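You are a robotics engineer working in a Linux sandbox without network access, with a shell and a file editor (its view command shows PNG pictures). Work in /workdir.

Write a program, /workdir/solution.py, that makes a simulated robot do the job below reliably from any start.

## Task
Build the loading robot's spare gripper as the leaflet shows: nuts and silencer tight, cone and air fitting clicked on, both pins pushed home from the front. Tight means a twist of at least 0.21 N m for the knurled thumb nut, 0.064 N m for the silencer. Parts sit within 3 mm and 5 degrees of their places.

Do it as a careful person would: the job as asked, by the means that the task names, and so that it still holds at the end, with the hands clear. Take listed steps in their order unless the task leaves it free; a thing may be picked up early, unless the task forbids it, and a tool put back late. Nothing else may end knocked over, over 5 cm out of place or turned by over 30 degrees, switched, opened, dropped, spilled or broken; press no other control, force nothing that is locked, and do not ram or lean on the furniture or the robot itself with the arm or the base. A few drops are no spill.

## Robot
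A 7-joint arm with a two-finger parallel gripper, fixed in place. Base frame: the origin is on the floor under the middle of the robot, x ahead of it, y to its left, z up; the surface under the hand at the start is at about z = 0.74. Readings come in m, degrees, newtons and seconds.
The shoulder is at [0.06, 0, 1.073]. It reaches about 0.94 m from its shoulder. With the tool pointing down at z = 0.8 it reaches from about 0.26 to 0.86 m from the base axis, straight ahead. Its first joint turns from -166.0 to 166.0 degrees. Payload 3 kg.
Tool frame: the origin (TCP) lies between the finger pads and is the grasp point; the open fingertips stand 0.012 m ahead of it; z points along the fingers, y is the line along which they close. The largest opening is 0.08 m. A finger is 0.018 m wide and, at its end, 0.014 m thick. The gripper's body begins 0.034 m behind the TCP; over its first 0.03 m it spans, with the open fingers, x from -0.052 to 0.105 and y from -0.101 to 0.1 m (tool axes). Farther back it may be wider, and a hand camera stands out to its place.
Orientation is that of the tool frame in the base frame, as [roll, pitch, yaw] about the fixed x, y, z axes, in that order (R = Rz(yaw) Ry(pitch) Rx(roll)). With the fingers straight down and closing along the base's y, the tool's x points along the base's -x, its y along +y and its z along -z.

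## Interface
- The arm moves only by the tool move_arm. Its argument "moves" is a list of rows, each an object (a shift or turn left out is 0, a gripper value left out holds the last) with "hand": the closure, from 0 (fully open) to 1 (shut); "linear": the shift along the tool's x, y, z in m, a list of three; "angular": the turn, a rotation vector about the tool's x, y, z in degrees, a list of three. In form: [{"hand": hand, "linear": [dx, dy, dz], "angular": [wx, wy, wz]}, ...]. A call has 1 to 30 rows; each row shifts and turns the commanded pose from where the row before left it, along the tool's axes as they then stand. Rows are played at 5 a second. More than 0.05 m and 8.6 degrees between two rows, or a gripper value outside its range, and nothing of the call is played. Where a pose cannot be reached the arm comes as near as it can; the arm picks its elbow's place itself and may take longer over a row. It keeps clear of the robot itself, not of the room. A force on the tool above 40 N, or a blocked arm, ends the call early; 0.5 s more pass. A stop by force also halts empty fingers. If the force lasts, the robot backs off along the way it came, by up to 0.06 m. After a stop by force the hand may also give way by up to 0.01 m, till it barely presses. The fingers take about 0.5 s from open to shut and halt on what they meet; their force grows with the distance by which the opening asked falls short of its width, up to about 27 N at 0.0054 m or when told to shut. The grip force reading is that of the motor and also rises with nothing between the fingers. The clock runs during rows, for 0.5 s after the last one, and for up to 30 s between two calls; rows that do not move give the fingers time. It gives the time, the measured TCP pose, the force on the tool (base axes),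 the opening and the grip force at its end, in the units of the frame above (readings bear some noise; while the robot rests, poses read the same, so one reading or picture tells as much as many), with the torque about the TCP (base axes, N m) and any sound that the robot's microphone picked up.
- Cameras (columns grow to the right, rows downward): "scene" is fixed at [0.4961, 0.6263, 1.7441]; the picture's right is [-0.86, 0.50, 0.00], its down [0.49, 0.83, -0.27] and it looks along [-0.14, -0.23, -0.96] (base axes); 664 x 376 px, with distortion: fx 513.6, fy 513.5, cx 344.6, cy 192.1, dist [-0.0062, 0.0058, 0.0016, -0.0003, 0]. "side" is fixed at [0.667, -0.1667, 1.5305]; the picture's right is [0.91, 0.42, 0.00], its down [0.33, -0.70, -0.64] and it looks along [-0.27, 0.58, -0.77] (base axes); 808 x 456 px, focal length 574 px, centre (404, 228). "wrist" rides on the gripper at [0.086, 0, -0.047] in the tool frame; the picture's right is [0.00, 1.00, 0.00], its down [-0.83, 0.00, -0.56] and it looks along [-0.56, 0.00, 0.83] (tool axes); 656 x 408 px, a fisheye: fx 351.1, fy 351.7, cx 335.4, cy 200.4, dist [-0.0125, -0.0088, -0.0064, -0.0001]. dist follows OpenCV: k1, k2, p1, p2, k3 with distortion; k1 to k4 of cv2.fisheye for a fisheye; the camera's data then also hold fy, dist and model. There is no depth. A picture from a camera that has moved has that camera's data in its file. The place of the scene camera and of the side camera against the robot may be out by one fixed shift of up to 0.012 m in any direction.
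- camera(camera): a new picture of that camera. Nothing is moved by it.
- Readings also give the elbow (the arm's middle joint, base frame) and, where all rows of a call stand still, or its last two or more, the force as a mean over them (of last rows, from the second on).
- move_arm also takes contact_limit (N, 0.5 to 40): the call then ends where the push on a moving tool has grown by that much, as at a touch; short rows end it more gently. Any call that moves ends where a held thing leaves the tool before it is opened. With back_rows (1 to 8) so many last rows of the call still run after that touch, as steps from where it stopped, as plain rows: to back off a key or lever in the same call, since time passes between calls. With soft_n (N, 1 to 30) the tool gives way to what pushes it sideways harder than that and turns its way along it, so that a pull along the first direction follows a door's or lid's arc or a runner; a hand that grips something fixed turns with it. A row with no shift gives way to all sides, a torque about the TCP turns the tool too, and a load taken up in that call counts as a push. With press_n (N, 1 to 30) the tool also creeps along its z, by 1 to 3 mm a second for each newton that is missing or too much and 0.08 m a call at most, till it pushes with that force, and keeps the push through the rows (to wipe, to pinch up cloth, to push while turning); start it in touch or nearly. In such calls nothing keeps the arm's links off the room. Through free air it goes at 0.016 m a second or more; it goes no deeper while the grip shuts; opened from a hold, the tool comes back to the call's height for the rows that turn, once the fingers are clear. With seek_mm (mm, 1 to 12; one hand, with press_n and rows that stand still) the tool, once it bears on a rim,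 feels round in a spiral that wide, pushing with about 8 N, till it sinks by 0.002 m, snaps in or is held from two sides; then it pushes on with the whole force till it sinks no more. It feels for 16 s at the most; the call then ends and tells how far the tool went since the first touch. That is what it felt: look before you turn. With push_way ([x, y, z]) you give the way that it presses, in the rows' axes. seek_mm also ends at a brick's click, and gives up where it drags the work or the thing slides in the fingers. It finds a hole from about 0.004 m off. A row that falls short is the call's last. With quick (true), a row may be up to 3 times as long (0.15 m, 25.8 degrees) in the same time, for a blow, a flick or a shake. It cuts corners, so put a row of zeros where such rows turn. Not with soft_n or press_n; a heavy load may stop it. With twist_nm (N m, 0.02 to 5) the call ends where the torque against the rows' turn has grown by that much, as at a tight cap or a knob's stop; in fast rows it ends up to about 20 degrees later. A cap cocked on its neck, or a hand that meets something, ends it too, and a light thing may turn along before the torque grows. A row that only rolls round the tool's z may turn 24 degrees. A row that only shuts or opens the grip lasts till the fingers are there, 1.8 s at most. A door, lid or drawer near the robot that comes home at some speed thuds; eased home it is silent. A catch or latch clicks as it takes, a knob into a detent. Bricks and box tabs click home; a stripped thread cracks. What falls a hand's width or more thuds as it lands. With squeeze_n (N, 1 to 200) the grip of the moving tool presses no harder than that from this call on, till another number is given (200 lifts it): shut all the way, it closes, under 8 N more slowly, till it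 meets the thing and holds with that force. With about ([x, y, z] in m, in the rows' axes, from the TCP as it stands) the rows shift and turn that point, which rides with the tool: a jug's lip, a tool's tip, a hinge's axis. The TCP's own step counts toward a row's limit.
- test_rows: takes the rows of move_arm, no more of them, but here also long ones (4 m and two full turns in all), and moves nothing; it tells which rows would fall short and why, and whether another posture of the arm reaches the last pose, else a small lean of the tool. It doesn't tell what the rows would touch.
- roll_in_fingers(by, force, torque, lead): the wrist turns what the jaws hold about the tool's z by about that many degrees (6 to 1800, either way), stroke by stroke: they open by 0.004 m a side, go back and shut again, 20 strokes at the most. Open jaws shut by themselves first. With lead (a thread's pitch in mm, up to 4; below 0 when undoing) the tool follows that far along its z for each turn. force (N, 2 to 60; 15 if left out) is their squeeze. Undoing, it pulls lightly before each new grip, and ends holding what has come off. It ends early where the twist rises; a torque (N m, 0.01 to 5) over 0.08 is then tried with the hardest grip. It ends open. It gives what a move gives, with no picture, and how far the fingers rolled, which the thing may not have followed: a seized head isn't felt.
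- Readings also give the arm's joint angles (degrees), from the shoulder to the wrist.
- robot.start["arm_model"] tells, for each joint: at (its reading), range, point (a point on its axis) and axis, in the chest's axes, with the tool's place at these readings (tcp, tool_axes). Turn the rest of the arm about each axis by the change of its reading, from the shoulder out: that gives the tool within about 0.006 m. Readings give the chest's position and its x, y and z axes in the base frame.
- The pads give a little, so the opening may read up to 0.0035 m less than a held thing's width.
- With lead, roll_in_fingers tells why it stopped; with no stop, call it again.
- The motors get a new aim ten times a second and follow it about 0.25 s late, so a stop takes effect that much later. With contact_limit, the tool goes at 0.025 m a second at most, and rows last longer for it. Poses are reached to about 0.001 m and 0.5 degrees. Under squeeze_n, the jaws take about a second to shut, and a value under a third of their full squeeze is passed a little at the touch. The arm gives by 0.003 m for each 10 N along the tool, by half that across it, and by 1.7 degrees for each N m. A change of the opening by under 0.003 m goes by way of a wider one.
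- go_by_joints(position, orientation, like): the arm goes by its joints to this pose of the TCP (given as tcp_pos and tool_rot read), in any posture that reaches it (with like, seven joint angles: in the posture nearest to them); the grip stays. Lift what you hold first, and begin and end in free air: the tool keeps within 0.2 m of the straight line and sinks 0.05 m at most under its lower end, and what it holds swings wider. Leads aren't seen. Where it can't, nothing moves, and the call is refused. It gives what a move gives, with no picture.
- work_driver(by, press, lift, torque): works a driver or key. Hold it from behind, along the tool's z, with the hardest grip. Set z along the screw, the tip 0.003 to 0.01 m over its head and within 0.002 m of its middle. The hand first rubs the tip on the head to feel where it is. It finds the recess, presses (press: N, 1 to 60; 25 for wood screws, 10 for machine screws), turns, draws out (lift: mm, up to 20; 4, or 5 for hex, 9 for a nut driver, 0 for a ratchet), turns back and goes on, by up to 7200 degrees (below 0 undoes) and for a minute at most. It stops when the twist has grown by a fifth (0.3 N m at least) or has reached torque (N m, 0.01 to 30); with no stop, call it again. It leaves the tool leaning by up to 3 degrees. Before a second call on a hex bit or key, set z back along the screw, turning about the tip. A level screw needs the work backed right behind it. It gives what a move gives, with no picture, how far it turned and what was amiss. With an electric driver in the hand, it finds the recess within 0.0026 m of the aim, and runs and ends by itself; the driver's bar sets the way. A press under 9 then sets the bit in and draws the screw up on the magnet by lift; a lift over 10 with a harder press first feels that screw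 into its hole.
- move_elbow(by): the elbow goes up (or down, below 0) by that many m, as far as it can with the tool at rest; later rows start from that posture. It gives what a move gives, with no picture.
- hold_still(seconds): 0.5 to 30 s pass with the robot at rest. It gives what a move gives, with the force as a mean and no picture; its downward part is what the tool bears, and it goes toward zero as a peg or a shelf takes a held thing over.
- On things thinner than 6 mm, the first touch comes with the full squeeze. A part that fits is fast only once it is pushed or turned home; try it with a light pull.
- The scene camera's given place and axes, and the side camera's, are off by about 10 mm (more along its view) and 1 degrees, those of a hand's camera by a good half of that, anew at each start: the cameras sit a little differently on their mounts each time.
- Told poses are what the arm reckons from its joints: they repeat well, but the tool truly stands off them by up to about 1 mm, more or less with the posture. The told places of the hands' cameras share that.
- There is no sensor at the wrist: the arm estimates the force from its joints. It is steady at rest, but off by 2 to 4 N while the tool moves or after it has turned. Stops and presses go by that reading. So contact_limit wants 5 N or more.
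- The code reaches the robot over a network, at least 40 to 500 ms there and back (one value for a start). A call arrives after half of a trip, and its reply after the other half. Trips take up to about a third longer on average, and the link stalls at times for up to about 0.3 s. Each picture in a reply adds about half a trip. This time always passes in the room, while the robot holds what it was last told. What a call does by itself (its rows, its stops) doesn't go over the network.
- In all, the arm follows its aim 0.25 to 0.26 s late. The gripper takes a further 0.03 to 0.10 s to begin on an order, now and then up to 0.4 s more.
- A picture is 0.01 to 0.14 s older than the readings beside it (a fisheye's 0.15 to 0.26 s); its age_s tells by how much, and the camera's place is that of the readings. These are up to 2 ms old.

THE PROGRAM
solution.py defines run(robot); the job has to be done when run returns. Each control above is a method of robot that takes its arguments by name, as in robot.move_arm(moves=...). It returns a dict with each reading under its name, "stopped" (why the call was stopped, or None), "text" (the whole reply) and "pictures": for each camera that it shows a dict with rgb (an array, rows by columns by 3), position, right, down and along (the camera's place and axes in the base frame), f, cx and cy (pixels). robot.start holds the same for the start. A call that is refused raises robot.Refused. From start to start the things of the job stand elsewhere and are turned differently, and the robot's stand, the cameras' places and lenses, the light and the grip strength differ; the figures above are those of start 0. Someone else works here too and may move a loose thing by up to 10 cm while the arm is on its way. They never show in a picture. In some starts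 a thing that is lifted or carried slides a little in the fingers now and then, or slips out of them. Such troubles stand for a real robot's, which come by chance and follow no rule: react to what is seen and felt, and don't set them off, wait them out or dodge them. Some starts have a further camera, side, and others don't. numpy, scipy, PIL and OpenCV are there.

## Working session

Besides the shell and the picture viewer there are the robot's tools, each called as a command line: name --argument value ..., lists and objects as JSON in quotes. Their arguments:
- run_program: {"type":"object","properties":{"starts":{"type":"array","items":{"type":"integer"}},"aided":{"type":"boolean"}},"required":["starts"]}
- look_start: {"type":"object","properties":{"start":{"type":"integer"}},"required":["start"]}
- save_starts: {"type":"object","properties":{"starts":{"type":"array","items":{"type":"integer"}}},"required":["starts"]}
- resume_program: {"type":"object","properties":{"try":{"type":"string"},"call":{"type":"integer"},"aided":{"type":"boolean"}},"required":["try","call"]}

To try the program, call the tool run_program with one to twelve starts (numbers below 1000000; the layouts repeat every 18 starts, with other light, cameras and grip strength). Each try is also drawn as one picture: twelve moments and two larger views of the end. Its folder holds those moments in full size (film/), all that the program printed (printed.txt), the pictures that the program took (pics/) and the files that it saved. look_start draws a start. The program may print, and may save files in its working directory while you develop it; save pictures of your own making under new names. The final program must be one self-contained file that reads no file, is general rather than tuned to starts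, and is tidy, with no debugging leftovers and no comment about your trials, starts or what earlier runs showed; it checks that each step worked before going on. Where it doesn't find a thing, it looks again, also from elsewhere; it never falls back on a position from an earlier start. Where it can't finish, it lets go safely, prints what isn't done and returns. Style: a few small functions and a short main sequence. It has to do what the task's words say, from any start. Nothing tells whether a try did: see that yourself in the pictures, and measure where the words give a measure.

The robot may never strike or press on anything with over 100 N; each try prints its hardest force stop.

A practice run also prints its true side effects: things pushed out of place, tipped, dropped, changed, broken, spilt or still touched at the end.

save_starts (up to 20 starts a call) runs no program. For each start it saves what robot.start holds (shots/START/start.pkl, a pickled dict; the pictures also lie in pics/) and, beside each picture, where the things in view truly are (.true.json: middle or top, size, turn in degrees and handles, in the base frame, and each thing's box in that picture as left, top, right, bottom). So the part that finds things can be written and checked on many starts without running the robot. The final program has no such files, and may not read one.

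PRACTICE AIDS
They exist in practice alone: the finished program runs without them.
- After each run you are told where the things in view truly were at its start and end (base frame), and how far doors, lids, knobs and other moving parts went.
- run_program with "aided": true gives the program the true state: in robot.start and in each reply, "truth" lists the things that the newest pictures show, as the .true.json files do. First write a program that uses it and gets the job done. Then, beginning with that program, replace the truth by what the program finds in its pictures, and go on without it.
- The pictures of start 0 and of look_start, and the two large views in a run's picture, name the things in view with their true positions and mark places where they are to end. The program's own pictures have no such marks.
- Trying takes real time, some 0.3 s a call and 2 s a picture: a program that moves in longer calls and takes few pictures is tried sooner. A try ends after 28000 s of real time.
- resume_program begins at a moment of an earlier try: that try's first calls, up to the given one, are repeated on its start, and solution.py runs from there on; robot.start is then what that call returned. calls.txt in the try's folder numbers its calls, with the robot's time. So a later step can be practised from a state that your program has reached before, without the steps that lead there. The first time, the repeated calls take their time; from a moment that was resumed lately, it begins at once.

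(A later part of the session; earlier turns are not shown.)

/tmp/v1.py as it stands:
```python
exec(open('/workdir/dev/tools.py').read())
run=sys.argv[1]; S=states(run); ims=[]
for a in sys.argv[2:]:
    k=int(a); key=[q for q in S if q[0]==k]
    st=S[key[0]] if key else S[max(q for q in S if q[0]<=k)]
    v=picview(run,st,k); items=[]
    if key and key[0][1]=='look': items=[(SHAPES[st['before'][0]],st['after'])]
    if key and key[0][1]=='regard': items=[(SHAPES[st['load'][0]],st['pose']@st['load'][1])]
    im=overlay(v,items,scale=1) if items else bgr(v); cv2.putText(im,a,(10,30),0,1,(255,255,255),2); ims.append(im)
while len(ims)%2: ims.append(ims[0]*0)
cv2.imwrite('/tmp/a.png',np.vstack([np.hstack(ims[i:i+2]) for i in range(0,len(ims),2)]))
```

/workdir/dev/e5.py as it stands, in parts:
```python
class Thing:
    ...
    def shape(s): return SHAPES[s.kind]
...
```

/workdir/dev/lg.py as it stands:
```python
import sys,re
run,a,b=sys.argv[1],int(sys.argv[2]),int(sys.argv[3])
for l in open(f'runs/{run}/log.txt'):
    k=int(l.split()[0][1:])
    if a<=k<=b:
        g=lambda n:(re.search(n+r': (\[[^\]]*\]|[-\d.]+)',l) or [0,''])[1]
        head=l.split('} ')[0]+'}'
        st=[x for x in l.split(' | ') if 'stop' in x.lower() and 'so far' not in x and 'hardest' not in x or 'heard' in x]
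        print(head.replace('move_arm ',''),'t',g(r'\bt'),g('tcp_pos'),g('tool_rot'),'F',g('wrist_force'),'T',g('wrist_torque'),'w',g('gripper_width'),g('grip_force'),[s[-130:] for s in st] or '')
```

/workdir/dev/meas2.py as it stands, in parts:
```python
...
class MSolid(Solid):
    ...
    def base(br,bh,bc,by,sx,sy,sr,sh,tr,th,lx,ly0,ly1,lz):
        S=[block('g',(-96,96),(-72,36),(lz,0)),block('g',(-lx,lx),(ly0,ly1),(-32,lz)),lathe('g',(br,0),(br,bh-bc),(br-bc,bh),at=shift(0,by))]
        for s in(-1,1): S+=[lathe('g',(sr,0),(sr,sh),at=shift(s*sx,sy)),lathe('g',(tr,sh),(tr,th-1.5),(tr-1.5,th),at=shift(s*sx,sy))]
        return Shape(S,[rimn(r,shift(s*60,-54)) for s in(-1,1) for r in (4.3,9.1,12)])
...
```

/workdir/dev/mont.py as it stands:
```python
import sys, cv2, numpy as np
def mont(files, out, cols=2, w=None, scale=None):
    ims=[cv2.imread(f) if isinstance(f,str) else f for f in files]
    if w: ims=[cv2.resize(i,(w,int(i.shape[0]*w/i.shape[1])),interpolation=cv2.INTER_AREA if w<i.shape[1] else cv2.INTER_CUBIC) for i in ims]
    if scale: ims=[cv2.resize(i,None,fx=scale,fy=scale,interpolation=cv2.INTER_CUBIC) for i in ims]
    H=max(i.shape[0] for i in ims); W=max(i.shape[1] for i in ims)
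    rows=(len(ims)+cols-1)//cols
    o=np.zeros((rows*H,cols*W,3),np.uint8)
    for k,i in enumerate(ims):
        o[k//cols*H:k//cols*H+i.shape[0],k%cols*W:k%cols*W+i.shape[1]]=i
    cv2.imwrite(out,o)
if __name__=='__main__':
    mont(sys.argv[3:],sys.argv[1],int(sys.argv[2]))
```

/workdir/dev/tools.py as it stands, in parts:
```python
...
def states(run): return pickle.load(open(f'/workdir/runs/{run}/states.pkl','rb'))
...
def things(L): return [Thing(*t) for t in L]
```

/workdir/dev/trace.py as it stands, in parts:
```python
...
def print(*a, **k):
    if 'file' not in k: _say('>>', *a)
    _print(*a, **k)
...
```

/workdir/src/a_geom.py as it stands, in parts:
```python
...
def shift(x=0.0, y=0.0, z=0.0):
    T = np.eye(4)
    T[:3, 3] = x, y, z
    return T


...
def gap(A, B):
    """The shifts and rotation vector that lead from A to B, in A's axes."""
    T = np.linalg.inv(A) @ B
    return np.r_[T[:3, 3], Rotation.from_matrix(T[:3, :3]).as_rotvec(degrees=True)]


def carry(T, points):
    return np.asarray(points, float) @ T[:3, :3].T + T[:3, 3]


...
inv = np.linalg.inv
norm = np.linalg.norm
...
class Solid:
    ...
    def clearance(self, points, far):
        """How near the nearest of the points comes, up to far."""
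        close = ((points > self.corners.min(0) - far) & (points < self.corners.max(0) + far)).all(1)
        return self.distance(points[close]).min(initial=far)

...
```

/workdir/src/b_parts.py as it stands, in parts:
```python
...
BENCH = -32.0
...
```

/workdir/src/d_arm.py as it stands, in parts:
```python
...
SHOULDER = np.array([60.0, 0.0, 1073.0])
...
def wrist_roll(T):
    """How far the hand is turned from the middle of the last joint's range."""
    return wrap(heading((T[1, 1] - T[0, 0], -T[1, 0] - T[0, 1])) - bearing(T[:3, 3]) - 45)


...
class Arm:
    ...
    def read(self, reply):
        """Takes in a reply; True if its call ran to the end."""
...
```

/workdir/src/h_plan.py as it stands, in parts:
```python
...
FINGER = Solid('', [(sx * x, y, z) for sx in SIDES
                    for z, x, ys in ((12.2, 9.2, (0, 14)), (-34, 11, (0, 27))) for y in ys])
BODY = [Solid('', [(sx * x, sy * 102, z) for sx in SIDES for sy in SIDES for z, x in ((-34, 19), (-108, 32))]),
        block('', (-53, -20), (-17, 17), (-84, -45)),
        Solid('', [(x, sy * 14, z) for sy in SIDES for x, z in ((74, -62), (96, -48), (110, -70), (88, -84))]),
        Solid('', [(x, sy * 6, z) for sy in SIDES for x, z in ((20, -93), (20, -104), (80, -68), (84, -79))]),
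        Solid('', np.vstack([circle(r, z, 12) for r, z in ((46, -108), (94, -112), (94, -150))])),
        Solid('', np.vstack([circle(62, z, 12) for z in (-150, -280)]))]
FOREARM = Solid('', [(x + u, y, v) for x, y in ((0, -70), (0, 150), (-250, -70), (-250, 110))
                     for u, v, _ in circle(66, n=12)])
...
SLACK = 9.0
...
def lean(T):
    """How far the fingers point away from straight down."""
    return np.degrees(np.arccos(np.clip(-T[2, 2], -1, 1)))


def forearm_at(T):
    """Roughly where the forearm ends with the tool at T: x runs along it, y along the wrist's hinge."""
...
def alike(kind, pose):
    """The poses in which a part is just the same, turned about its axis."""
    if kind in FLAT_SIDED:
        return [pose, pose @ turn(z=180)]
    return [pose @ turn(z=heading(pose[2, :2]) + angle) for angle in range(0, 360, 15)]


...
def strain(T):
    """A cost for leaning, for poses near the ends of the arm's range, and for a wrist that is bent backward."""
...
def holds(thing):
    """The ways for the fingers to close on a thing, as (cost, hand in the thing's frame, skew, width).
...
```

View /tmp/a.png

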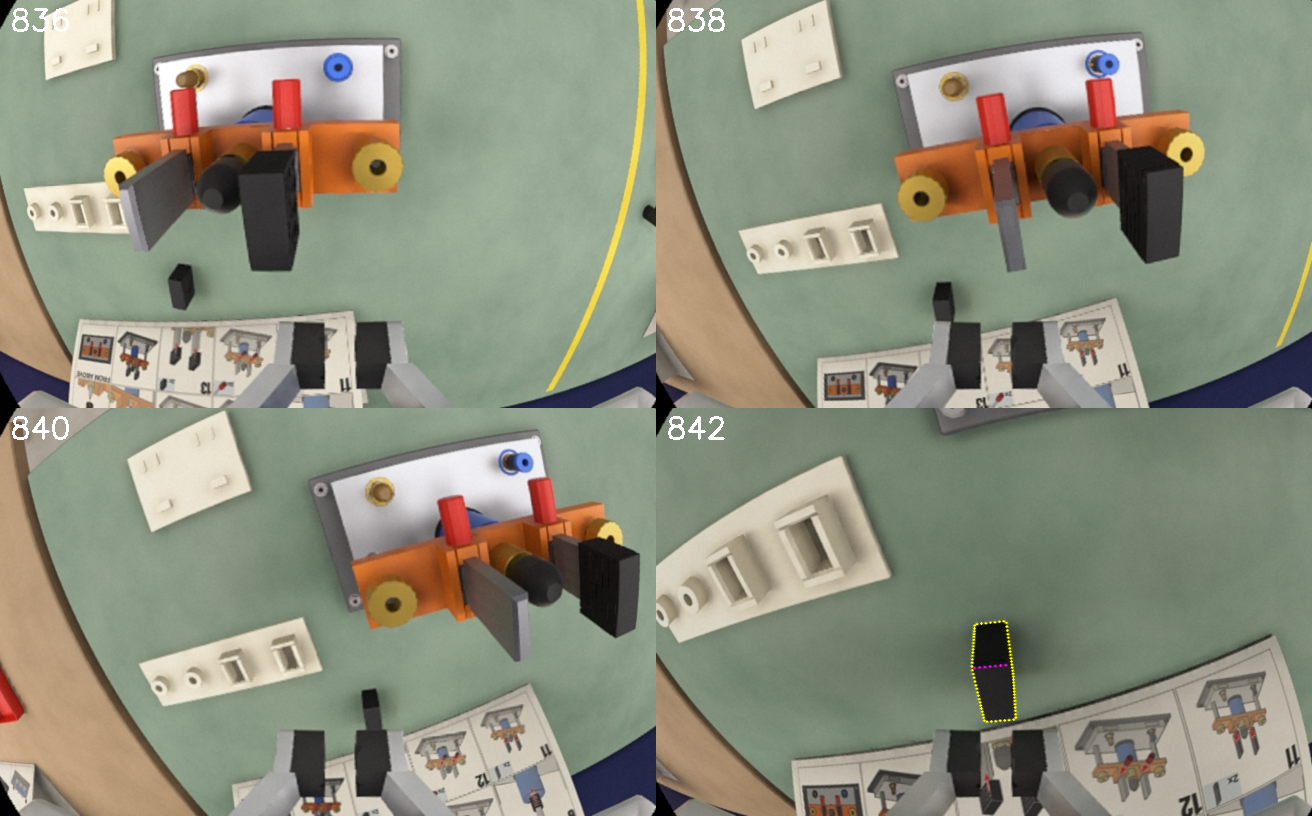

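```bash
cd /workdir; export OMP_NUM_THREADS=1; cat > /tmp/t60.py <<'E'
exec(open('/workdir/dev/tools.py').read())
S=states('015_start124'); st=S[842,'look']
built,loose,fix=[things(st[n]) for n in ('built','loose','fixtures')]
th=loose[0]; base=st['base']; floor=base[2,3]+BENCH
print([ (t.kind, gap(base,t.pose)) for t in fix], gap(base,th.pose))
def pts(L): return np.vstack([carry(t.pose,t.shape.skin) for t in L])
for extra,hand,skew,width in holds(th):
    for T in np.array(alike('pad',th.pose))@hand:
        if T[2,2]<-0.55 and abs(T[2,1])<.12:
            T=shift(z=4)@T
            fa=forearm_at(T); 
            def cl(L):
                P=pts(L); q=carry(inv(T),P); out=abs(q[:,1])-width/2
                return np.round([FINGER.clearance(np.c_[q[:,0],out-np.clip(out,0,SLACK/2),q[:,2]],15), min(s.clearance(q,25) for s in BODY), FOREARM.clearance(carry(inv(fa),P),25)])
            print(width,'lean',round(lean(T)),'dir',(T[:3,2]@base[:3,:3]).round(1),'roll',round(wrist_roll(T)),'span',round(norm(fa[:3,3]-SHOULDER)),'strain',round(strain(T),1),'built',cl(built),'leaf',cl(fix[2:]),'stand',cl(fix[:1]))
E
python3 /tmp/t60.py
```

```text
[('stand', array([265.13,  75.26, -32.01,   0.01,   0.  ,  -0.04])), ('rack', array([ 220.14, -126.88,  -32.16,   -0.  ,    0.  ,    0.04])), ('leaflet', array([135.09, 238.08, -31.89,  -0.01,   0.  ,   7.32]))] [122.69 168.49 -32.     0.    -0.   173.15]
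40.8 lean 55 dir [ 0.8 -0.1 -0.6] roll 52 span 728 strain inf built [ 15.  23. -56.] leaf [15. -9. 25.] stand [15. 25. 25.]
40.8 lean 55 dir [-0.8  0.1 -0.6] roll -128 span 770 strain inf built [15. 25. 25.] leaf [15.  3. 25.] stand [15. 12. 25.]
40.8 lean 50 dir [ 0.8 -0.1 -0.6] roll 52 span 724 strain inf built [ 15.  25. -59.] leaf [15. -7. 25.] stand [15. 25. 25.]
40.8 lean 50 dir [-0.8  0.1 -0.6] roll -128 span 763 strain inf built [15. 25. 25.] leaf [15.  3. 25.] stand [15. 19. 25.]
40.8 lean 45 dir [ 0.7 -0.1 -0.7] roll 52 span 721 strain inf built [ 15.  25. -60.] leaf [15. -6. 25.] stand [15. 25. 25.]
40.8 lean 45 dir [-0.7  0.1 -0.7] roll -128 span 756 strain inf built [15. 25. 25.] leaf [15.  3. 25.] stand [15. 25. 25.]
40.8 lean 40 dir [ 0.6 -0.1 -0.8] roll 52 span 718 strain inf built [ 15.  25. -60.] leaf [15. -3. 25.] stand [15. 25. 25.]
40.8 lean 40 dir [-0.6  0.1 -0.8] roll -128 span 750 strain inf built [15. 25. 25.] leaf [15.  6. 25.] stand [15. 25. 25.]
40.8 lean 35 dir [ 0.6 -0.1 -0.8] roll 52 span 715 strain inf built [ 15.  25. -58.] leaf [15. -3. 25.] stand [15. 25. 25.]
40.8 lean 35 dir [-0.6  0.1 -0.8] roll -128 span 744 strain inf built [15. 25. 25.] leaf [15.  7. 25.] stand [15. 25. 25.]
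40.8 lean 30 dir [ 0.5 -0.1 -0.9] roll 52 span 713 strain inf built [ 15.  25. -55.] leaf [15. -3. 25.] stand [15. 25. 25.]
40.8 lean 30 dir [-0.5  0.1 -0.9] roll -128 span 738 strain inf built [15. 25. 25.] leaf [15.  8. 25.] stand [15. 25. 25.]
40.8 lean 25 dir [ 0.4 -0.1 -0.9] roll 52 span 712 strain inf built [ 15.  25. -50.] leaf [15.  0. 25.] stand [15. 25. 25.]
40.8 lean 25 dir [-0.4  0.1 -0.9] roll -128 span 733 strain inf built [15. 25. 25.] leaf [15.  8. 25.] stand [15. 25. 25.]
40.8 lean 20 dir [ 0.3 -0.  -0.9] roll 52 span 712 strain 10.4 built [ 15.  25. -43.] leaf [15.  1. 25.] stand [15. 25. 25.]
40.8 lean 20 dir [-0.3  0.  -0.9] roll -128 span 728 strain inf built [15. 25. 25.] leaf [15.  8. 25.] stand [15. 25. 25.]
40.8 lean 15 dir [ 0.3 -0.  -1. ] roll 52 span 712 strain 10.2 built [ 15.  25. -34.] leaf [15.  1. 25.] stand [15. 25. 25.]
40.8 lean 15 dir [-0.3  0.  -1. ] roll -128 span 724 strain inf built [15. 25. 25.] leaf [15.  8. 25.] stand [15. 25. 25.]
40.8 lean 10 dir [ 0.2 -0.  -1. ] roll 52 span 712 strain inf built [ 15.  25. -24.] leaf [15.  3. 25.] stand [15. 25. 25.]
40.8 lean 10 dir [-0.2  0.  -1. ] roll -128 span 721 strain inf built [15. 25. 17.] leaf [15.  8. 25.] stand [15. 25. 25.]
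40.8 lean 5 dir [ 0.1 -0.  -1. ] roll 52 span 713 strain inf built [ 15.  25. -12.] leaf [15.  5. 25.] stand [15. 25. 25.]
40.8 lean 5 dir [-0.1  0.  -1. ] roll -128 span 718 strain inf built [15. 25.  9.] leaf [15.  6. 25.] stand [15. 25. 25.]
40.8 lean 0 dir [-0.  0. -1.] roll 52 span 715 strain inf built [15. 25. -0.] leaf [15.  5. 25.] stand [15. 25. 25.]
40.8 lean 0 dir [-0.  0. -1.] roll -128 span 715 strain inf built [15. 25. -0.] leaf [15.  5. 25.] stand [15. 25. 25.]
40.8 lean 5 dir [-0.1  0.  -1. ] roll 52 span 718 strain inf built [15. 25.  9.] leaf [15.  6. 25.] stand [15. 25. 25.]
40.8 lean 5 dir [ 0.1 -0.  -1. ] roll -128 span 713 strain inf built [ 15.  25. -12.] leaf [15.  5. 25.] stand [15. 25. 25.]
40.8 lean 10 dir [-0.2  0.  -1. ] roll 52 span 721 strain inf built [15. 25. 17.] leaf [15.  8. 25.] stand [15. 25. 25.]
40.8 lean 10 dir [ 0.2 -0.  -1. ] roll -128 span 712 strain inf built [ 15.  25. -24.] leaf [15.  3. 25.] stand [15. 25. 25.]
40.8 lean 15 dir [-0.3  0.  -1. ] roll 52 span 724 strain inf built [15. 25. 25.] leaf [15.  8. 25.] stand [15. 25. 25.]
40.8 lean 15 dir [ 0.3 -0.  -1. ] roll -128 span 712 strain 10.5 built [ 15.  25. -34.] leaf [15.  1. 25.] stand [15. 25. 25.]
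40.8 lean 20 dir [-0.3  0.  -0.9] roll 52 span 728 strain inf built [15. 25. 25.] leaf [15.  8. 25.] stand [15. 25. 25.]
40.8 lean 20 dir [ 0.3 -0.  -0.9] roll -128 span 712 strain 10.7 built [ 15.  25. -43.] leaf [15.  1. 25.] stand [15. 25. 25.]
40.8 lean 25 dir [-0.4  0.1 -0.9] roll 52 span 733 strain inf built [15. 25. 25.] leaf [15.  8. 25.] stand [15. 25. 25.]
40.8 lean 25 dir [ 0.4 -0.1 -0.9] roll -128 span 712 strain inf built [ 15.  25. -50.] leaf [15.  0. 25.] stand [15. 25. 25.]
40.8 lean 30 dir [-0.5  0.1 -0.9] roll 52 span 738 strain inf built [15. 25. 25.] leaf [15.  8. 25.] stand [15. 25. 25.]
40.8 lean 30 dir [ 0.5 -0.1 -0.9] roll -128 span 713 strain inf built [ 15.  25. -55.] leaf [15. -3. 25.] stand [15. 25. 25.]
40.8 lean 35 dir [-0.6  0.1 -0.8] roll 52 span 744 strain inf built [15. 25. 25.] leaf [15.  7. 25.] stand [15. 25. 25.]
40.8 lean 35 dir [ 0.6 -0.1 -0.8] roll -128 span 715 strain inf built [ 15.  25. -58.] leaf [15. -3. 25.] stand [15. 25. 25.]
40.8 lean 40 dir [-0.6  0.1 -0.8] roll 52 span 750 strain inf built [15. 25. 25.] leaf [15.  6. 25.] stand [15. 25. 25.]
40.8 lean 40 dir [ 0.6 -0.1 -0.8] roll -128 span 718 strain inf built [ 15.  25. -60.] leaf [15. -3. 25.] stand [15. 25. 25.]
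40.8 lean 45 dir [-0.7  0.1 -0.7] roll 52 span 756 strain inf built [15. 25. 25.] leaf [15.  3. 25.] stand [15. 25. 25.]
40.8 lean 45 dir [ 0.7 -0.1 -0.7] roll -128 span 721 strain inf built [ 15.  25. -60.] leaf [15. -6. 25.] stand [15. 25. 25.]
40.8 lean 50 dir [-0.8  0.1 -0.6] roll 52 span 763 strain inf built [15. 25. 25.] leaf [15.  3. 25.] stand [15. 19. 25.]
40.8 lean 50 dir [ 0.8 -0.1 -0.6] roll -128 span 724 strain inf built [ 15.  25. -59.] leaf [15. -7. 25.] stand [15. 25. 25.]
40.8 lean 55 dir [-0.8  0.1 -0.6] roll 52 span 770 strain inf built [15. 25. 25.] leaf [15.  3. 25.] stand [15. 12. 25.]
40.8 lean 55 dir [ 0.8 -0.1 -0.6] roll -128 span 728 strain inf built [ 15.  23. -56.] leaf [15. -9. 25.] stand [15. 25. 25.]
16.8 lean 55 dir [ 0.1  0.8 -0.6] roll 142 span 683 strain inf built [ 15. -45. -10.] leaf [15. 25. 25.] stand [15. 23. 25.]
16.8 lean 55 dir [-0.1 -0.8 -0.6] roll -38 span 924 strain inf built [15. 25. 25.] leaf [ 15. -57. -22.] stand [15. 25. 25.]
16.8 lean 50 dir [ 0.1  0.8 -0.6] roll 142 span 697 strain 26.4 built [ 15. -32.  -8.] leaf [15. 25. 25.] stand [15. 25. 25.]
16.8 lean 50 dir [-0.1 -0.8 -0.6] roll -38 span 906 strain inf built [15. 25. 25.] leaf [ 15. -47.  -7.] stand [15. 25. 25.]
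16.8 lean 45 dir [ 0.1  0.7 -0.7] roll 142 span 709 strain 18.8 built [ 15. -17.  -4.] leaf [15. 25. 25.] stand [15. 25. 25.]
16.8 lean 45 dir [-0.1 -0.7 -0.7] roll -38 span 887 strain inf built [15. 25. 25.] leaf [ 15. -31.   8.] stand [15. 25. 25.]
16.8 lean 40 dir [ 0.1  0.6 -0.8] roll 142 span 706 strain 12.4 built [ 15.  -2. -13.] leaf [15. 25. 25.] stand [15. 25. 25.]
16.8 lean 40 dir [-0.1 -0.6 -0.8] roll -38 span 868 strain inf built [15. 25. 25.] leaf [ 15. -20.  24.] stand [15. 25. 25.]
16.8 lean 35 dir [ 0.1  0.6 -0.8] roll 142 span 649 strain 6.0 built [ 15.  -9. -66.] leaf [15. 25. 25.] stand [15. 25. 25.]
16.8 lean 35 dir [-0.1 -0.6 -0.8] roll -38 span 848 strain inf built [15. 25. 25.] leaf [ 15. -18.  25.] stand [15. 25. 25.]
16.8 lean 30 dir [ 0.1  0.5 -0.9] roll 142 span 640 strain 5.7 built [ 15.  -1. -66.] leaf [15. 25. 25.] stand [15. 25. 25.]
16.8 lean 30 dir [-0.1 -0.5 -0.9] roll -38 span 829 strain inf built [15. 25. 25.] leaf [15. -9. 25.] stand [15. 25. 25.]
16.8 lean 25 dir [ 0.1  0.4 -0.9] roll 142 span 647 strain 5.3 built [ 15.  11. -63.] leaf [15. 25. 25.] stand [15. 25. 25.]
16.8 lean 25 dir [-0.1 -0.4 -0.9] roll -38 span 809 strain inf built [15. 25. 25.] leaf [15.  1. 25.] stand [15. 25. 25.]
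16.8 lean 20 dir [ 0.   0.3 -0.9] roll 142 span 657 strain 5.1 built [ 15.  22. -48.] leaf [15. 25. 25.] stand [15. 25. 25.]
16.8 lean 20 dir [-0.  -0.3 -0.9] roll -38 span 789 strain inf built [15. 25. 25.] leaf [15. 10. 25.] stand [15. 25. 25.]
16.8 lean 15 dir [ 0.   0.3 -1. ] roll 142 span 669 strain 5.1 built [ 15.  25. -32.] leaf [15. 25. 25.] stand [15. 25. 25.]
16.8 lean 15 dir [-0.  -0.3 -1. ] roll -38 span 770 strain inf built [15. 25. 25.] leaf [15. 18. 25.] stand [15. 25. 25.]
16.8 lean 10 dir [ 0.   0.2 -1. ] roll 142 span 683 strain 6.1 built [ 15.  25. -17.] leaf [15. 25. 25.] stand [15. 25. 25.]
16.8 lean 10 dir [-0.  -0.2 -1. ] roll -38 span 751 strain inf built [15. 25. 21.] leaf [15. 25. 25.] stand [15. 25. 25.]
16.8 lean 5 dir [ 0.   0.1 -1. ] roll 142 span 699 strain 8.4 built [15. 25. -4.] leaf [15. 23. 25.] stand [15. 25. 25.]
16.8 lean 5 dir [-0.  -0.1 -1. ] roll -38 span 733 strain inf built [15. 25. 11.] leaf [15. 25. 25.] stand [15. 25. 25.]
16.8 lean 0 dir [-0.  0. -1.] roll 142 span 715 strain inf built [15. 25. -0.] leaf [15. 16. 25.] stand [15. 25. 25.]
16.8 lean 0 dir [-0.  0. -1.] roll -38 span 715 strain inf built [15. 25. -0.] leaf [15. 25. 25.] stand [15. 25. 25.]
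16.8 lean 5 dir [-0.  -0.1 -1. ] roll 142 span 733 strain inf built [15. 25. 11.] leaf [15.  9. 25.] stand [15. 25. 25.]
16.8 lean 5 dir [ 0.   0.1 -1. ] roll -38 span 699 strain 6.8 built [15. 25. -4.] leaf [15. 25. 25.] stand [15. 25. 25.]
16.8 lean 10 dir [-0.  -0.2 -1. ] roll 142 span 751 strain inf built [15. 25. 21.] leaf [15.  1. 25.] stand [15. 25. 25.]
16.8 lean 10 dir [ 0.   0.2 -1. ] roll -38 span 683 strain 4.5 built [ 15.  25. -17.] leaf [15. 25. 25.] stand [15. 25. 25.]
16.8 lean 15 dir [-0.  -0.3 -1. ] roll 142 span 770 strain inf built [15. 25. 25.] leaf [15. -5. 25.] stand [15. 25. 25.]
16.8 lean 15 dir [ 0.   0.3 -1. ] roll -38 span 669 strain 3.5 built [ 15.  25. -32.] leaf [15. 25. 25.] stand [15. 25. 25.]
16.8 lean 20 dir [-0.  -0.3 -0.9] roll 142 span 789 strain inf built [15. 25. 25.] leaf [ 15. -11.  25.] stand [15. 25. 25.]
16.8 lean 20 dir [ 0.   0.3 -0.9] roll -38 span 657 strain 3.5 built [ 15.  22. -48.] leaf [15. 25. 25.] stand [15. 25. 25.]
16.8 lean 25 dir [-0.1 -0.4 -0.9] roll 142 span 809 strain inf built [15. 25. 25.] leaf [15. -9. 25.] stand [15. 25. 25.]
16.8 lean 25 dir [ 0.1  0.4 -0.9] roll -38 span 647 strain 3.7 built [ 15.  11. -63.] leaf [15. 25. 25.] stand [15. 25. 25.]
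16.8 lean 30 dir [-0.1 -0.5 -0.9] roll 142 span 829 strain inf built [15. 25. 25.] leaf [15. -9. 25.] stand [15. 25. 25.]
16.8 lean 30 dir [ 0.1  0.5 -0.9] roll -38 span 640 strain 4.0 built [ 15.  -1. -66.] leaf [15. 25. 25.] stand [15. 25. 25.]
16.8 lean 35 dir [-0.1 -0.6 -0.8] roll 142 span 848 strain inf built [15. 25. 25.] leaf [ 15. -18.  25.] stand [15. 25. 25.]
16.8 lean 35 dir [ 0.1  0.6 -0.8] roll -38 span 649 strain 4.4 built [ 15.  -9. -66.] leaf [15. 25. 25.] stand [15. 25. 25.]
16.8 lean 40 dir [-0.1 -0.6 -0.8] roll 142 span 868 strain inf built [15. 25. 25.] leaf [ 15. -20.  24.] stand [15. 25. 25.]
16.8 lean 40 dir [ 0.1  0.6 -0.8] roll -38 span 706 strain 10.7 built [ 15.  -2. -13.] leaf [15. 25. 25.] stand [15. 25. 25.]
16.8 lean 45 dir [-0.1 -0.7 -0.7] roll 142 span 887 strain inf built [15. 25. 25.] leaf [ 15. -31.   8.] stand [15. 25. 25.]
16.8 lean 45 dir [ 0.1  0.7 -0.7] roll -38 span 709 strain 17.1 built [ 15. -17.  -4.] leaf [15. 25. 25.] stand [15. 25. 25.]
16.8 lean 50 dir [-0.1 -0.8 -0.6] roll 142 span 906 strain inf built [15. 25. 25.] leaf [ 15. -47.  -7.] stand [15. 25. 25.]
16.8 lean 50 dir [ 0.1  0.8 -0.6] roll -38 span 697 strain 24.7 built [ 15. -32.  -8.] leaf [15. 25. 25.] stand [15. 25. 25.]
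16.8 lean 55 dir [-0.1 -0.8 -0.6] roll 142 span 924 strain inf built [15. 25. 25.] leaf [ 15. -57. -22.] stand [15. 25. 25.]
16.8 lean 55 dir [ 0.1  0.8 -0.6] roll -38 span 683 strain inf built [ 15. -45. -10.] leaf [15. 25. 25.] stand [15. 23. 25.]
40.8 lean 55 dir [-0.8  0.1 -0.6] roll -128 span 770 strain inf built [15. 25. 25.] leaf [15.  3. 25.] stand [15. 12. 25.]
40.8 lean 55 dir [ 0.8 -0.1 -0.6] roll 52 span 728 strain inf built [ 15.  23. -56.] leaf [15. -9. 25.] stand [15. 25. 25.]
40.8 lean 50 dir [-0.8  0.1 -0.6] roll -128 span 763 strain inf built [15. 25. 25.] leaf [15.  3. 25.] stand [15. 19. 25.]
40.8 lean 50 dir [ 0.8 -0.1 -0.6] roll 52 span 724 strain inf built [ 15.  25. -59.] leaf [15. -7. 25.] stand [15. 25. 25.]
40.8 lean 45 dir [-0.7  0.1 -0.7] roll -128 span 756 strain inf built [15. 25. 25.] leaf [15.  3. 25.] stand [15. 25. 25.]
40.8 lean 45 dir [ 0.7 -0.1 -0.7] roll 52 span 721 strain inf built [ 15.  25. -60.] leaf [15. -6. 25.] stand [15. 25. 25.]
40.8 lean 40 dir [-0.6  0.1 -0.8] roll -128 span 750 strain inf built [15. 25. 25.] leaf [15.  6. 25.] stand [15. 25. 25.]
40.8 lean 40 dir [ 0.6 -0.1 -0.8] roll 52 span 718 strain inf built [ 15.  25. -60.] leaf [15. -3. 25.] stand [15. 25. 25.]
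40.8 lean 35 dir [-0.6  0.1 -0.8] roll -128 span 744 strain inf built [15. 25. 25.] leaf [15.  7. 25.] stand [15. 25. 25.]
40.8 lean 35 dir [ 0.6 -0.1 -0.8] roll 52 span 715 strain inf built [ 15.  25. -58.] leaf [15. -3. 25.] stand [15. 25. 25.]
40.8 lean 30 dir [-0.5  0.1 -0.9] roll -128 span 738 strain inf built [15. 25. 25.] leaf [15.  8. 25.] stand [15. 25. 25.]
40.8 lean 30 dir [ 0.5 -0.1 -0.9] roll 52 span 713 strain inf built [ 15.  25. -55.] leaf [15. -3. 25.] stand [15. 25. 25.]
40.8 lean 25 dir [-0.4  0.1 -0.9] roll -128 span 733 strain inf built [15. 25. 25.] leaf [15.  8. 25.] stand [15. 25. 25.]
40.8 lean 25 dir [ 0.4 -0.1 -0.9] roll 52 span 712 strain inf built [ 15.  25. -50.] leaf [15.  0. 25.] stand [15. 25. 25.]
40.8 lean 20 dir [-0.3  0.  -0.9] roll -128 span 728 strain inf built [15. 25. 25.] leaf [15.  8. 25.] stand [15. 25. 25.]
40.8 lean 20 dir [ 0.3 -0.  -0.9] roll 52 span 712 strain 10.4 built [ 15.  25. -43.] leaf [15.  1. 25.] stand [15. 25. 25.]
40.8 lean 15 dir [-0.3  0.  -1. ] roll -128 span 724 strain inf built [15. 25. 25.] leaf [15.  8. 25.] stand [15. 25. 25.]
40.8 lean 15 dir [ 0.3 -0.  -1. ] roll 52 span 712 strain 10.2 built [ 15.  25. -34.] leaf [15.  1. 25.] stand [15. 25. 25.]
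40.8 lean 10 dir [-0.2  0.  -1. ] roll -128 span 721 strain inf built [15. 25. 17.] leaf [15.  8. 25.] stand [15. 25. 25.]
40.8 lean 10 dir [ 0.2 -0.  -1. ] roll 52 span 712 strain inf built [ 15.  25. -24.] leaf [15.  3. 25.] stand [15. 25. 25.]
40.8 lean 5 dir [-0.1  0.  -1. ] roll -128 span 718 strain inf built [15. 25.  9.] leaf [15.  6. 25.] stand [15. 25. 25.]
40.8 lean 5 dir [ 0.1 -0.  -1. ] roll 52 span 713 strain inf built [ 15.  25. -12.] leaf [15.  5. 25.] stand [15. 25. 25.]
40.8 lean 0 dir [-0.  0. -1.] roll -128 span 715 strain inf built [15. 25. -0.] leaf [15.  5. 25.] stand [15. 25. 25.]
40.8 lean 0 dir [-0.  0. -1.] roll 52 span 715 strain inf built [15. 25. -0.] leaf [15.  5. 25.] stand [15. 25. 25.]
40.8 lean 5 dir [ 0.1 -0.  -1. ] roll -128 span 713 strain inf built [ 15.  25. -12.] leaf [15.  5. 25.] stand [15. 25. 25.]
40.8 lean 5 dir [-0.1  0.  -1. ] roll 52 span 718 strain inf built [15. 25.  9.] leaf [15.  6. 25.] stand [15. 25. 25.]
40.8 lean 10 dir [ 0.2 -0.  -1. ] roll -128 span 712 strain inf built [ 15.  25. -24.] leaf [15.  3. 25.] stand [15. 25. 25.]
40.8 lean 10 dir [-0.2  0.  -1. ] roll 52 span 721 strain inf built [15. 25. 17.] leaf [15.  8. 25.] stand [15. 25. 25.]
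40.8 lean 15 dir [ 0.3 -0.  -1. ] roll -128 span 712 strain 10.5 built [ 15.  25. -34.] leaf [15.  1. 25.] stand [15. 25. 25.]
40.8 lean 15 dir [-0.3  0.  -1. ] roll 52 span 724 strain inf built [15. 25. 25.] leaf [15.  8. 25.] stand [15. 25. 25.]
40.8 lean 20 dir [ 0.3 -0.  -0.9] roll -128 span 712 strain 10.7 built [ 15.  25. -43.] leaf [15.  1. 25.] stand [15. 25. 25.]
40.8 lean 20 dir [-0.3  0.  -0.9] roll 52 span 728 strain inf built [15. 25. 25.] leaf [15.  8. 25.] stand [15. 25. 25.]
40.8 lean 25 dir [ 0.4 -0.1 -0.9] roll -128 span 712 strain inf built [ 15.  25. -50.] leaf [15.  0. 25.] stand [15. 25. 25.]
40.8 lean 25 dir [-0.4  0.1 -0.9] roll 52 span 733 strain inf built [15. 25. 25.] leaf [15.  8. 25.] stand [15. 25. 25.]
40.8 lean 30 dir [ 0.5 -0.1 -0.9] roll -128 span 713 strain inf built [ 15.  25. -55.] leaf [15. -3. 25.] stand [15. 25. 25.]
40.8 lean 30 dir [-0.5  0.1 -0.9] roll 52 span 738 strain inf built [15. 25. 25.] leaf [15.  8. 25.] stand [15. 25. 25.]
40.8 lean 35 dir [ 0.6 -0.1 -0.8] roll -128 span 715 strain inf built [ 15.  25. -58.] leaf [15. -3. 25.] stand [15. 25. 25.]
40.8 lean 35 dir [-0.6  0.1 -0.8] roll 52 span 744 strain inf built [15. 25. 25.] leaf [15.  7. 25.] stand [15. 25. 25.]
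40.8 lean 40 dir [ 0.6 -0.1 -0.8] roll -128 span 718 strain inf built [ 15.  25. -60.] leaf [15. -3. 25.] stand [15. 25. 25.]
40.8 lean 40 dir [-0.6  0.1 -0.8] roll 52 span 750 strain inf built [15. 25. 25.] leaf [15.  6. 25.] stand [15. 25. 25.]
40.8 lean 45 dir [ 0.7 -0.1 -0.7] roll -128 span 721 strain inf built [ 15.  25. -60.] leaf [15. -6. 25.] stand [15. 25. 25.]
40.8 lean 45 dir [-0.7  0.1 -0.7] roll 52 span 756 strain inf built [15. 25. 25.] leaf [15.  3. 25.] stand [15. 25. 25.]
40.8 lean 50 dir [ 0.8 -0.1 -0.6] roll -128 span 724 strain inf built [ 15.  25. -59.] leaf [15. -7. 25.] stand [15. 25. 25.]
40.8 lean 50 dir [-0.8  0.1 -0.6] roll 52 span 763 strain inf built [15. 25. 25.] leaf [15.  3. 25.] stand [15. 19. 25.]
40.8 lean 55 dir [ 0.8 -0.1 -0.6] roll -128 span 728 strain inf built [ 15.  23. -56.] leaf [15. -9. 25.] stand [15. 25. 25.]
40.8 lean 55 dir [-0.8  0.1 -0.6] roll 52 span 770 strain inf built [15. 25. 25.] leaf [15.  3. 25.] stand [15. 12. 25.]
16.8 lean 55 dir [-0.1 -0.8 -0.6] roll -38 span 924 strain inf built [15. 25. 25.] leaf [ 15. -57. -22.] stand [15. 25. 25.]
16.8 lean 55 dir [ 0.1  0.8 -0.6] roll 142 span 683 strain inf built [ 15. -45. -10.] leaf [15. 25. 25.] stand [15. 23. 25.]
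16.8 lean 50 dir [-0.1 -0.8 -0.6] roll -38 span 906 strain inf built [15. 25. 25.] leaf [ 15. -47.  -7.] stand [15. 25. 25.]
16.8 lean 50 dir [ 0.1  0.8 -0.6] roll 142 span 697 strain 26.4 built [ 15. -32.  -8.] leaf [15. 25. 25.] stand [15. 25. 25.]
16.8 lean 45 dir [-0.1 -0.7 -0.7] roll -38 span 887 strain inf built [15. 25. 25.] leaf [ 15. -31.   8.] stand [15. 25. 25.]
16.8 lean 45 dir [ 0.1  0.7 -0.7] roll 142 span 709 strain 18.8 built [ 15. -17.  -4.] leaf [15. 25. 25.] stand [15. 25. 25.]
16.8 lean 40 dir [-0.1 -0.6 -0.8] roll -38 span 868 strain inf built [15. 25. 25.] leaf [ 15. -20.  24.] stand [15. 25. 25.]
16.8 lean 40 dir [ 0.1  0.6 -0.8] roll 142 span 706 strain 12.4 built [ 15.  -2. -13.] leaf [15. 25. 25.] stand [15. 25. 25.]
16.8 lean 35 dir [-0.1 -0.6 -0.8] roll -38 span 848 strain inf built [15. 25. 25.] leaf [ 15. -18.  25.] stand [15. 25. 25.]
16.8 lean 35 dir [ 0.1  0.6 -0.8] roll 142 span 649 strain 6.0 built [ 15.  -9. -66.] leaf [15. 25. 25.] stand [15. 25. 25.]
16.8 lean 30 dir [-0.1 -0.5 -0.9] roll -38 span 829 strain inf built [15. 25. 25.] leaf [15. -9. 25.] stand [15. 25. 25.]
16.8 lean 30 dir [ 0.1  0.5 -0.9] roll 142 span 640 strain 5.7 built [ 15.  -1. -66.] leaf [15. 25. 25.] stand [15. 25. 25.]
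16.8 lean 25 dir [-0.1 -0.4 -0.9] roll -38 span 809 strain inf built [15. 25. 25.] leaf [15.  1. 25.] stand [15. 25. 25.]
16.8 lean 25 dir [ 0.1  0.4 -0.9] roll 142 span 647 strain 5.3 built [ 15.  11. -63.] leaf [15. 25. 25.] stand [15. 25. 25.]
16.8 lean 20 dir [-0.  -0.3 -0.9] roll -38 span 789 strain inf built [15. 25. 25.] leaf [15. 10. 25.] stand [15. 25. 25.]
16.8 lean 20 dir [ 0.   0.3 -0.9] roll 142 span 657 strain 5.1 built [ 15.  22. -48.] leaf [15. 25. 25.] stand [15. 25. 25.]
16.8 lean 15 dir [-0.  -0.3 -1. ] roll -38 span 770 strain inf built [15. 25. 25.] leaf [15. 18. 25.] stand [15. 25. 25.]
16.8 lean 15 dir [ 0.   0.3 -1. ] roll 142 span 669 strain 5.1 built [ 15.  25. -32.] leaf [15. 25. 25.] stand [15. 25. 25.]
16.8 lean 10 dir [-0.  -0.2 -1. ] roll -38 span 751 strain inf built [15. 25. 21.] leaf [15. 25. 25.] stand [15. 25. 25.]
16.8 lean 10 dir [ 0.   0.2 -1. ] roll 142 span 683 strain 6.1 built [ 15.  25. -17.] leaf [15. 25. 25.] stand [15. 25. 25.]
16.8 lean 5 dir [-0.  -0.1 -1. ] roll -38 span 733 strain inf built [15. 25. 11.] leaf [15. 25. 25.] stand [15. 25. 25.]
16.8 lean 5 dir [ 0.   0.1 -1. ] roll 142 span 699 strain 8.4 built [15. 25. -4.] leaf [15. 23. 25.] stand [15. 25. 25.]
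16.8 lean 0 dir [-0.  0. -1.] roll -38 span 715 strain inf built [15. 25. -0.] leaf [15. 25. 25.] stand [15. 25. 25.]
16.8 lean 0 dir [-0.  0. -1.] roll 142 span 715 strain inf built [15. 25. -0.] leaf [15. 16. 25.] stand [15. 25. 25.]
16.8 lean 5 dir [ 0.   0.1 -1. ] roll -38 span 699 strain 6.8 built [15. 25. -4.] leaf [15. 25. 25.] stand [15. 25. 25.]
16.8 lean 5 dir [-0.  -0.1 -1. ] roll 142 span 733 strain inf built [15. 25. 11.] leaf [15.  9. 25.] stand [15. 25. 25.]
16.8 lean 10 dir [ 0.   0.2 -1. ] roll -38 span 683 strain 4.5 built [ 15.  25. -17.] leaf [15. 25. 25.] stand [15. 25. 25.]
16.8 lean 10 dir [-0.  -0.2 -1. ] roll 142 span 751 strain inf built [15. 25. 21.] leaf [15.  1. 25.] stand [15. 25. 25.]
16.8 lean 15 dir [ 0.   0.3 -1. ] roll -38 span 669 strain 3.5 built [ 15.  25. -32.] leaf [15. 25. 25.] stand [15. 25. 25.]
16.8 lean 15 dir [-0.  -0.3 -1. ] roll 142 span 770 strain inf built [15. 25. 25.] leaf [15. -5. 25.] stand [15. 25. 25.]
16.8 lean 20 dir [ 0.   0.3 -0.9] roll -38 span 657 strain 3.5 built [ 15.  22. -48.] leaf [15. 25. 25.] stand [15. 25. 25.]
16.8 lean 20 dir [-0.  -0.3 -0.9] roll 142 span 789 strain inf built [15. 25. 25.] leaf [ 15. -11.  25.] stand [15. 25. 25.]
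16.8 lean 25 dir [ 0.1  0.4 -0.9] roll -38 span 647 strain 3.7 built [ 15.  11. -63.] leaf [15. 25. 25.] stand [15. 25. 25.]
16.8 lean 25 dir [-0.1 -0.4 -0.9] roll 142 span 809 strain inf built [15. 25. 25.] leaf [15. -9. 25.] stand [15. 25. 25.]
16.8 lean 30 dir [ 0.1  0.5 -0.9] roll -38 span 640 strain 4.0 built [ 15.  -1. -66.] leaf [15. 25. 25.] stand [15. 25. 25.]
16.8 lean 30 dir [-0.1 -0.5 -0.9] roll 142 span 829 strain inf built [15. 25. 25.] leaf [15. -9. 25.] stand [15. 25. 25.]
16.8 lean 35 dir [ 0.1  0.6 -0.8] roll -38 span 649 strain 4.4 built [ 15.  -9. -66.] leaf [15. 25. 25.] stand [15. 25. 25.]
16.8 lean 35 dir [-0.1 -0.6 -0.8] roll 142 span 848 strain inf built [15. 25. 25.] leaf [ 15. -18.  25.] stand [15. 25. 25.]
16.8 lean 40 dir [ 0.1  0.6 -0.8] roll -38 span 706 strain 10.7 built [ 15.  -2. -13.] leaf [15. 25. 25.] stand [15. 25. 25.]
16.8 lean 40 dir [-0.1 -0.6 -0.8] roll 142 span 868 strain inf built [15. 25. 25.] leaf [ 15. -20.  24.] stand [15. 25. 25.]
16.8 lean 45 dir [ 0.1  0.7 -0.7] roll -38 span 709 strain 17.1 built [ 15. -17.  -4.] leaf [15. 25. 25.] stand [15. 25. 25.]
16.8 lean 45 dir [-0.1 -0.7 -0.7] roll 142 span 887 strain inf built [15. 25. 25.] leaf [ 15. -31.   8.] stand [15. 25. 25.]
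16.8 lean 50 dir [ 0.1  0.8 -0.6] roll -38 span 697 strain 24.7 built [ 15. -32.  -8.] leaf [15. 25. 25.] stand [15. 25. 25.]
16.8 lean 50 dir [-0.1 -0.8 -0.6] roll 142 span 906 strain inf built [15. 25. 25.] leaf [ 15. -47.  -7.] stand [15. 25. 25.]
16.8 lean 55 dir [ 0.1  0.8 -0.6] roll -38 span 683 strain inf built [ 15. -45. -10.] leaf [15. 25. 25.] stand [15. 23. 25.]
16.8 lean 55 dir [-0.1 -0.8 -0.6] roll 142 span 924 strain inf built [15. 25. 25.] leaf [ 15. -57. -22.] stand [15. 25. 25.]
```

```bash
cd /workdir; export OMP_NUM_THREADS=1; sed -n '/BUSH/,$p' runs/015_start121/trace.txt | head -24 | cut -c1-200; python3 dev/lg.py 015_start121 672 686 | cut -c1-230; python3 /tmp/v1.py 015_start121 678 680 682 684
```

```text
#664 1301s BUSH cpu 83
#666 1307s   look True [0.8, 0.81] moved [  0.4   0.4   0.   -0.   -0.  -23.2] 
#667 1307s   plan bush[-277, -51, -13] 0.92 c2.7 lean 0/0 roll -28/38 w24.6 at [ 0. -0. 34.]
#672 1317s   grasp w 24.4 off [ 0.  -0.1 -0.7  0.2  0.3 -0.1] F [-0.9  2.2  1.1] g 37.8
#675 1324s >> Trying again: the bush slipped out of the fingers.
#677 1328s   inspect None [(0.2, 0.08), (36.2, 0.22), (39.9, 0.21)] 
#683 1339s   stock [] missing {'bush': 1}
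#687 1350s   straighten [65, 31, 32, 92, -15, 75, 10] > [77, -12, 2, 131, 0, 61, 0]
#703 1381s   stock [] missing {'bush': 1}
#715 1408s   straighten [29, 28, -22, 92, 10, 73, -6] > [4, -12, 0, 131, 0, 61, 0]
#723 1424s   straighten [35, 2, 31, 129, -1, 71, 1] > [91, -12, 0, 131, 0, 61, 0]
#725 1426s   stock [] missing {'bush': 1}
#735 1449s   straighten [45, 29, -27, 93, 13, 74, -7] > [8, -12, 0, 130, 0, 61, 0]
#745 1469s   straighten [32, -1, 26, 132, 1, 70, -1] > [85, -12, 2, 131, 0, 61, 0]
#747 1471s   stock [] missing {'bush': 1}
#759 1497s   straighten [41, 29, -28, 92, 13, 74, -8] > [13, -12, 0, 131, 0, 61, 0]
#767 1513s   straighten [46, 10, 34, 120, -5, 73, 4] > [95, -12, 3, 131, 0, 61, 0]
#769 1516s   stock [] missing {'bush': 1}
#769 1516s >> Trying again: the bush is not to be found.
#771 1523s   inspect None [(-0.9, 0.08), (39.7, 0.14), (3.5, 0.14)] 
#783 1549s   straighten [46, 30, -28, 92, 13, 74, -8] > [19, -12, 0, 131, 0, 61, 0]
#791 1565s   straighten [53, 16, 33, 114, -8, 75, 6] > [97, -12, 3, 131, 1, 61, 0]
#793 1568s   stock [] missing {'bush': 1}
#803 1590s   straighten [49, 29, -27, 92, 13, 74, -8] > [12, -12, -1, 131, 0, 61, 1]
#672 n=2 {} t 1317.0 [0.146, 0.5808, 0.7741] [-179.8, -0.3, -81.7] F [-1.0, 2.4, 1.0] T [-0.13, 0.05, 0.1] w 0.0244 37.8 
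#673 n=3 {} t 1318.6 [0.1458, 0.5804, 0.7938] [-179.8, -0.3, -81.7] F [-2.1, 2.4, -0.9] T [-0.38, -0.12, 0.07] w 0.0244 37.6 
#674 n=15 {} t 1322.6 [0.3791, 0.4219, 0.9589] [-180.0, -0.5, -44.3] F [-0.6, 2.0, -1.5] T [-0.28, 0.1, 0.0] w 0.0 29.0 
#675 n=1 {'squeeze_n': 200} t 1324.0 [0.3788, 0.422, 0.9588] [-180.0, -0.5, -44.3] F [-1.2, 2.5, -0.3] T [-0.34, 0.0, 0.02] w 0.01 0.1 
#676 n=15 {} t 1328.0 [0.3666, 0.4096, 0.9342] [179.9, 20.1, -135.0] F [-3.9, -0.5, 1.3] T [-0.09, -0.31, 0.19] w 0.01 0.0 
#677 camera n=0 {'camera': 'wrist'} t    F  T  w   
#678 n=9 {} t 1331.8 [0.3608, 0.558, 0.9825] [179.8, -11.9, -118.2] F [-2.8, 0.1, -0.9] T [-0.1, -0.27, 0.2] w 0.01 0.0 
#679 camera n=0 {'camera': 'wrist'} t    F  T  w   
#680 n=9 {} t 1335.4 [0.3294, 0.3907, 0.9823] [-180.0, -11.9, -124.7] F [-3.2, 0.9, -1.8] T [-0.16, -0.16, 0.11] w 0.01 0.0 
#681 camera n=0 {'camera': 'wrist'} t    F  T  w   
#682 n=10 {} t 1339.2 [0.5107, 0.4232, 0.9823] [179.9, -12.2, -136.7] F [-4.7, 1.7, -1.3] T [-0.44, -0.34, 0.16] w 0.01 0.0 
#683 camera n=0 {'camera': 'wrist'} t    F  T  w   
#684 n=20 {} t 1345.0 [0.0491, 0.6359, 0.9838] [180.0, -12.0, -89.3] F [0.0, 2.9, -0.2] T [-0.31, -0.01, 0.1] w 0.01 0.0 
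#685 camera n=0 {'camera': 'wrist'} t    F  T  w   
#686 n=4 {} t 1347.5 [0.0495, 0.6358, 1.0806] [-180.0, -11.6, -89.3] F [-2.8, 0.5, -1.8] T [-0.14, -0.28, 0.06] w 0.01 0.0 Traceback (most recent call last):
  File "/tmp/v1.py", line 6, in <module>
    v=picview(run,st,k); items=[]
  File "<string>", line 42, in picview
ValueError: 678 is not in list
```

View /tmp/a.png

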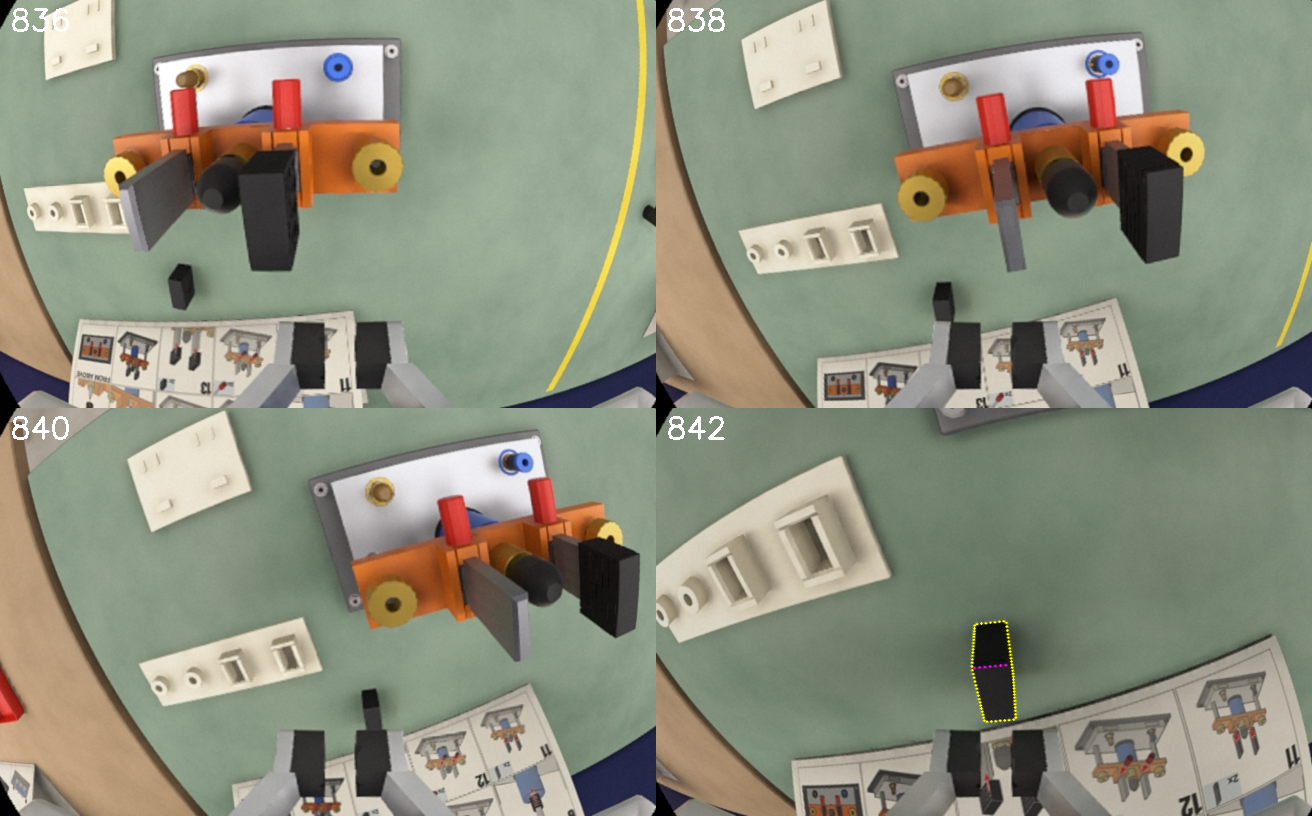

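```bash
cd /workdir; export OMP_NUM_THREADS=1; python3 /tmp/v1.py 015_start121 677 679 681 683
```

```text
(no output)
```

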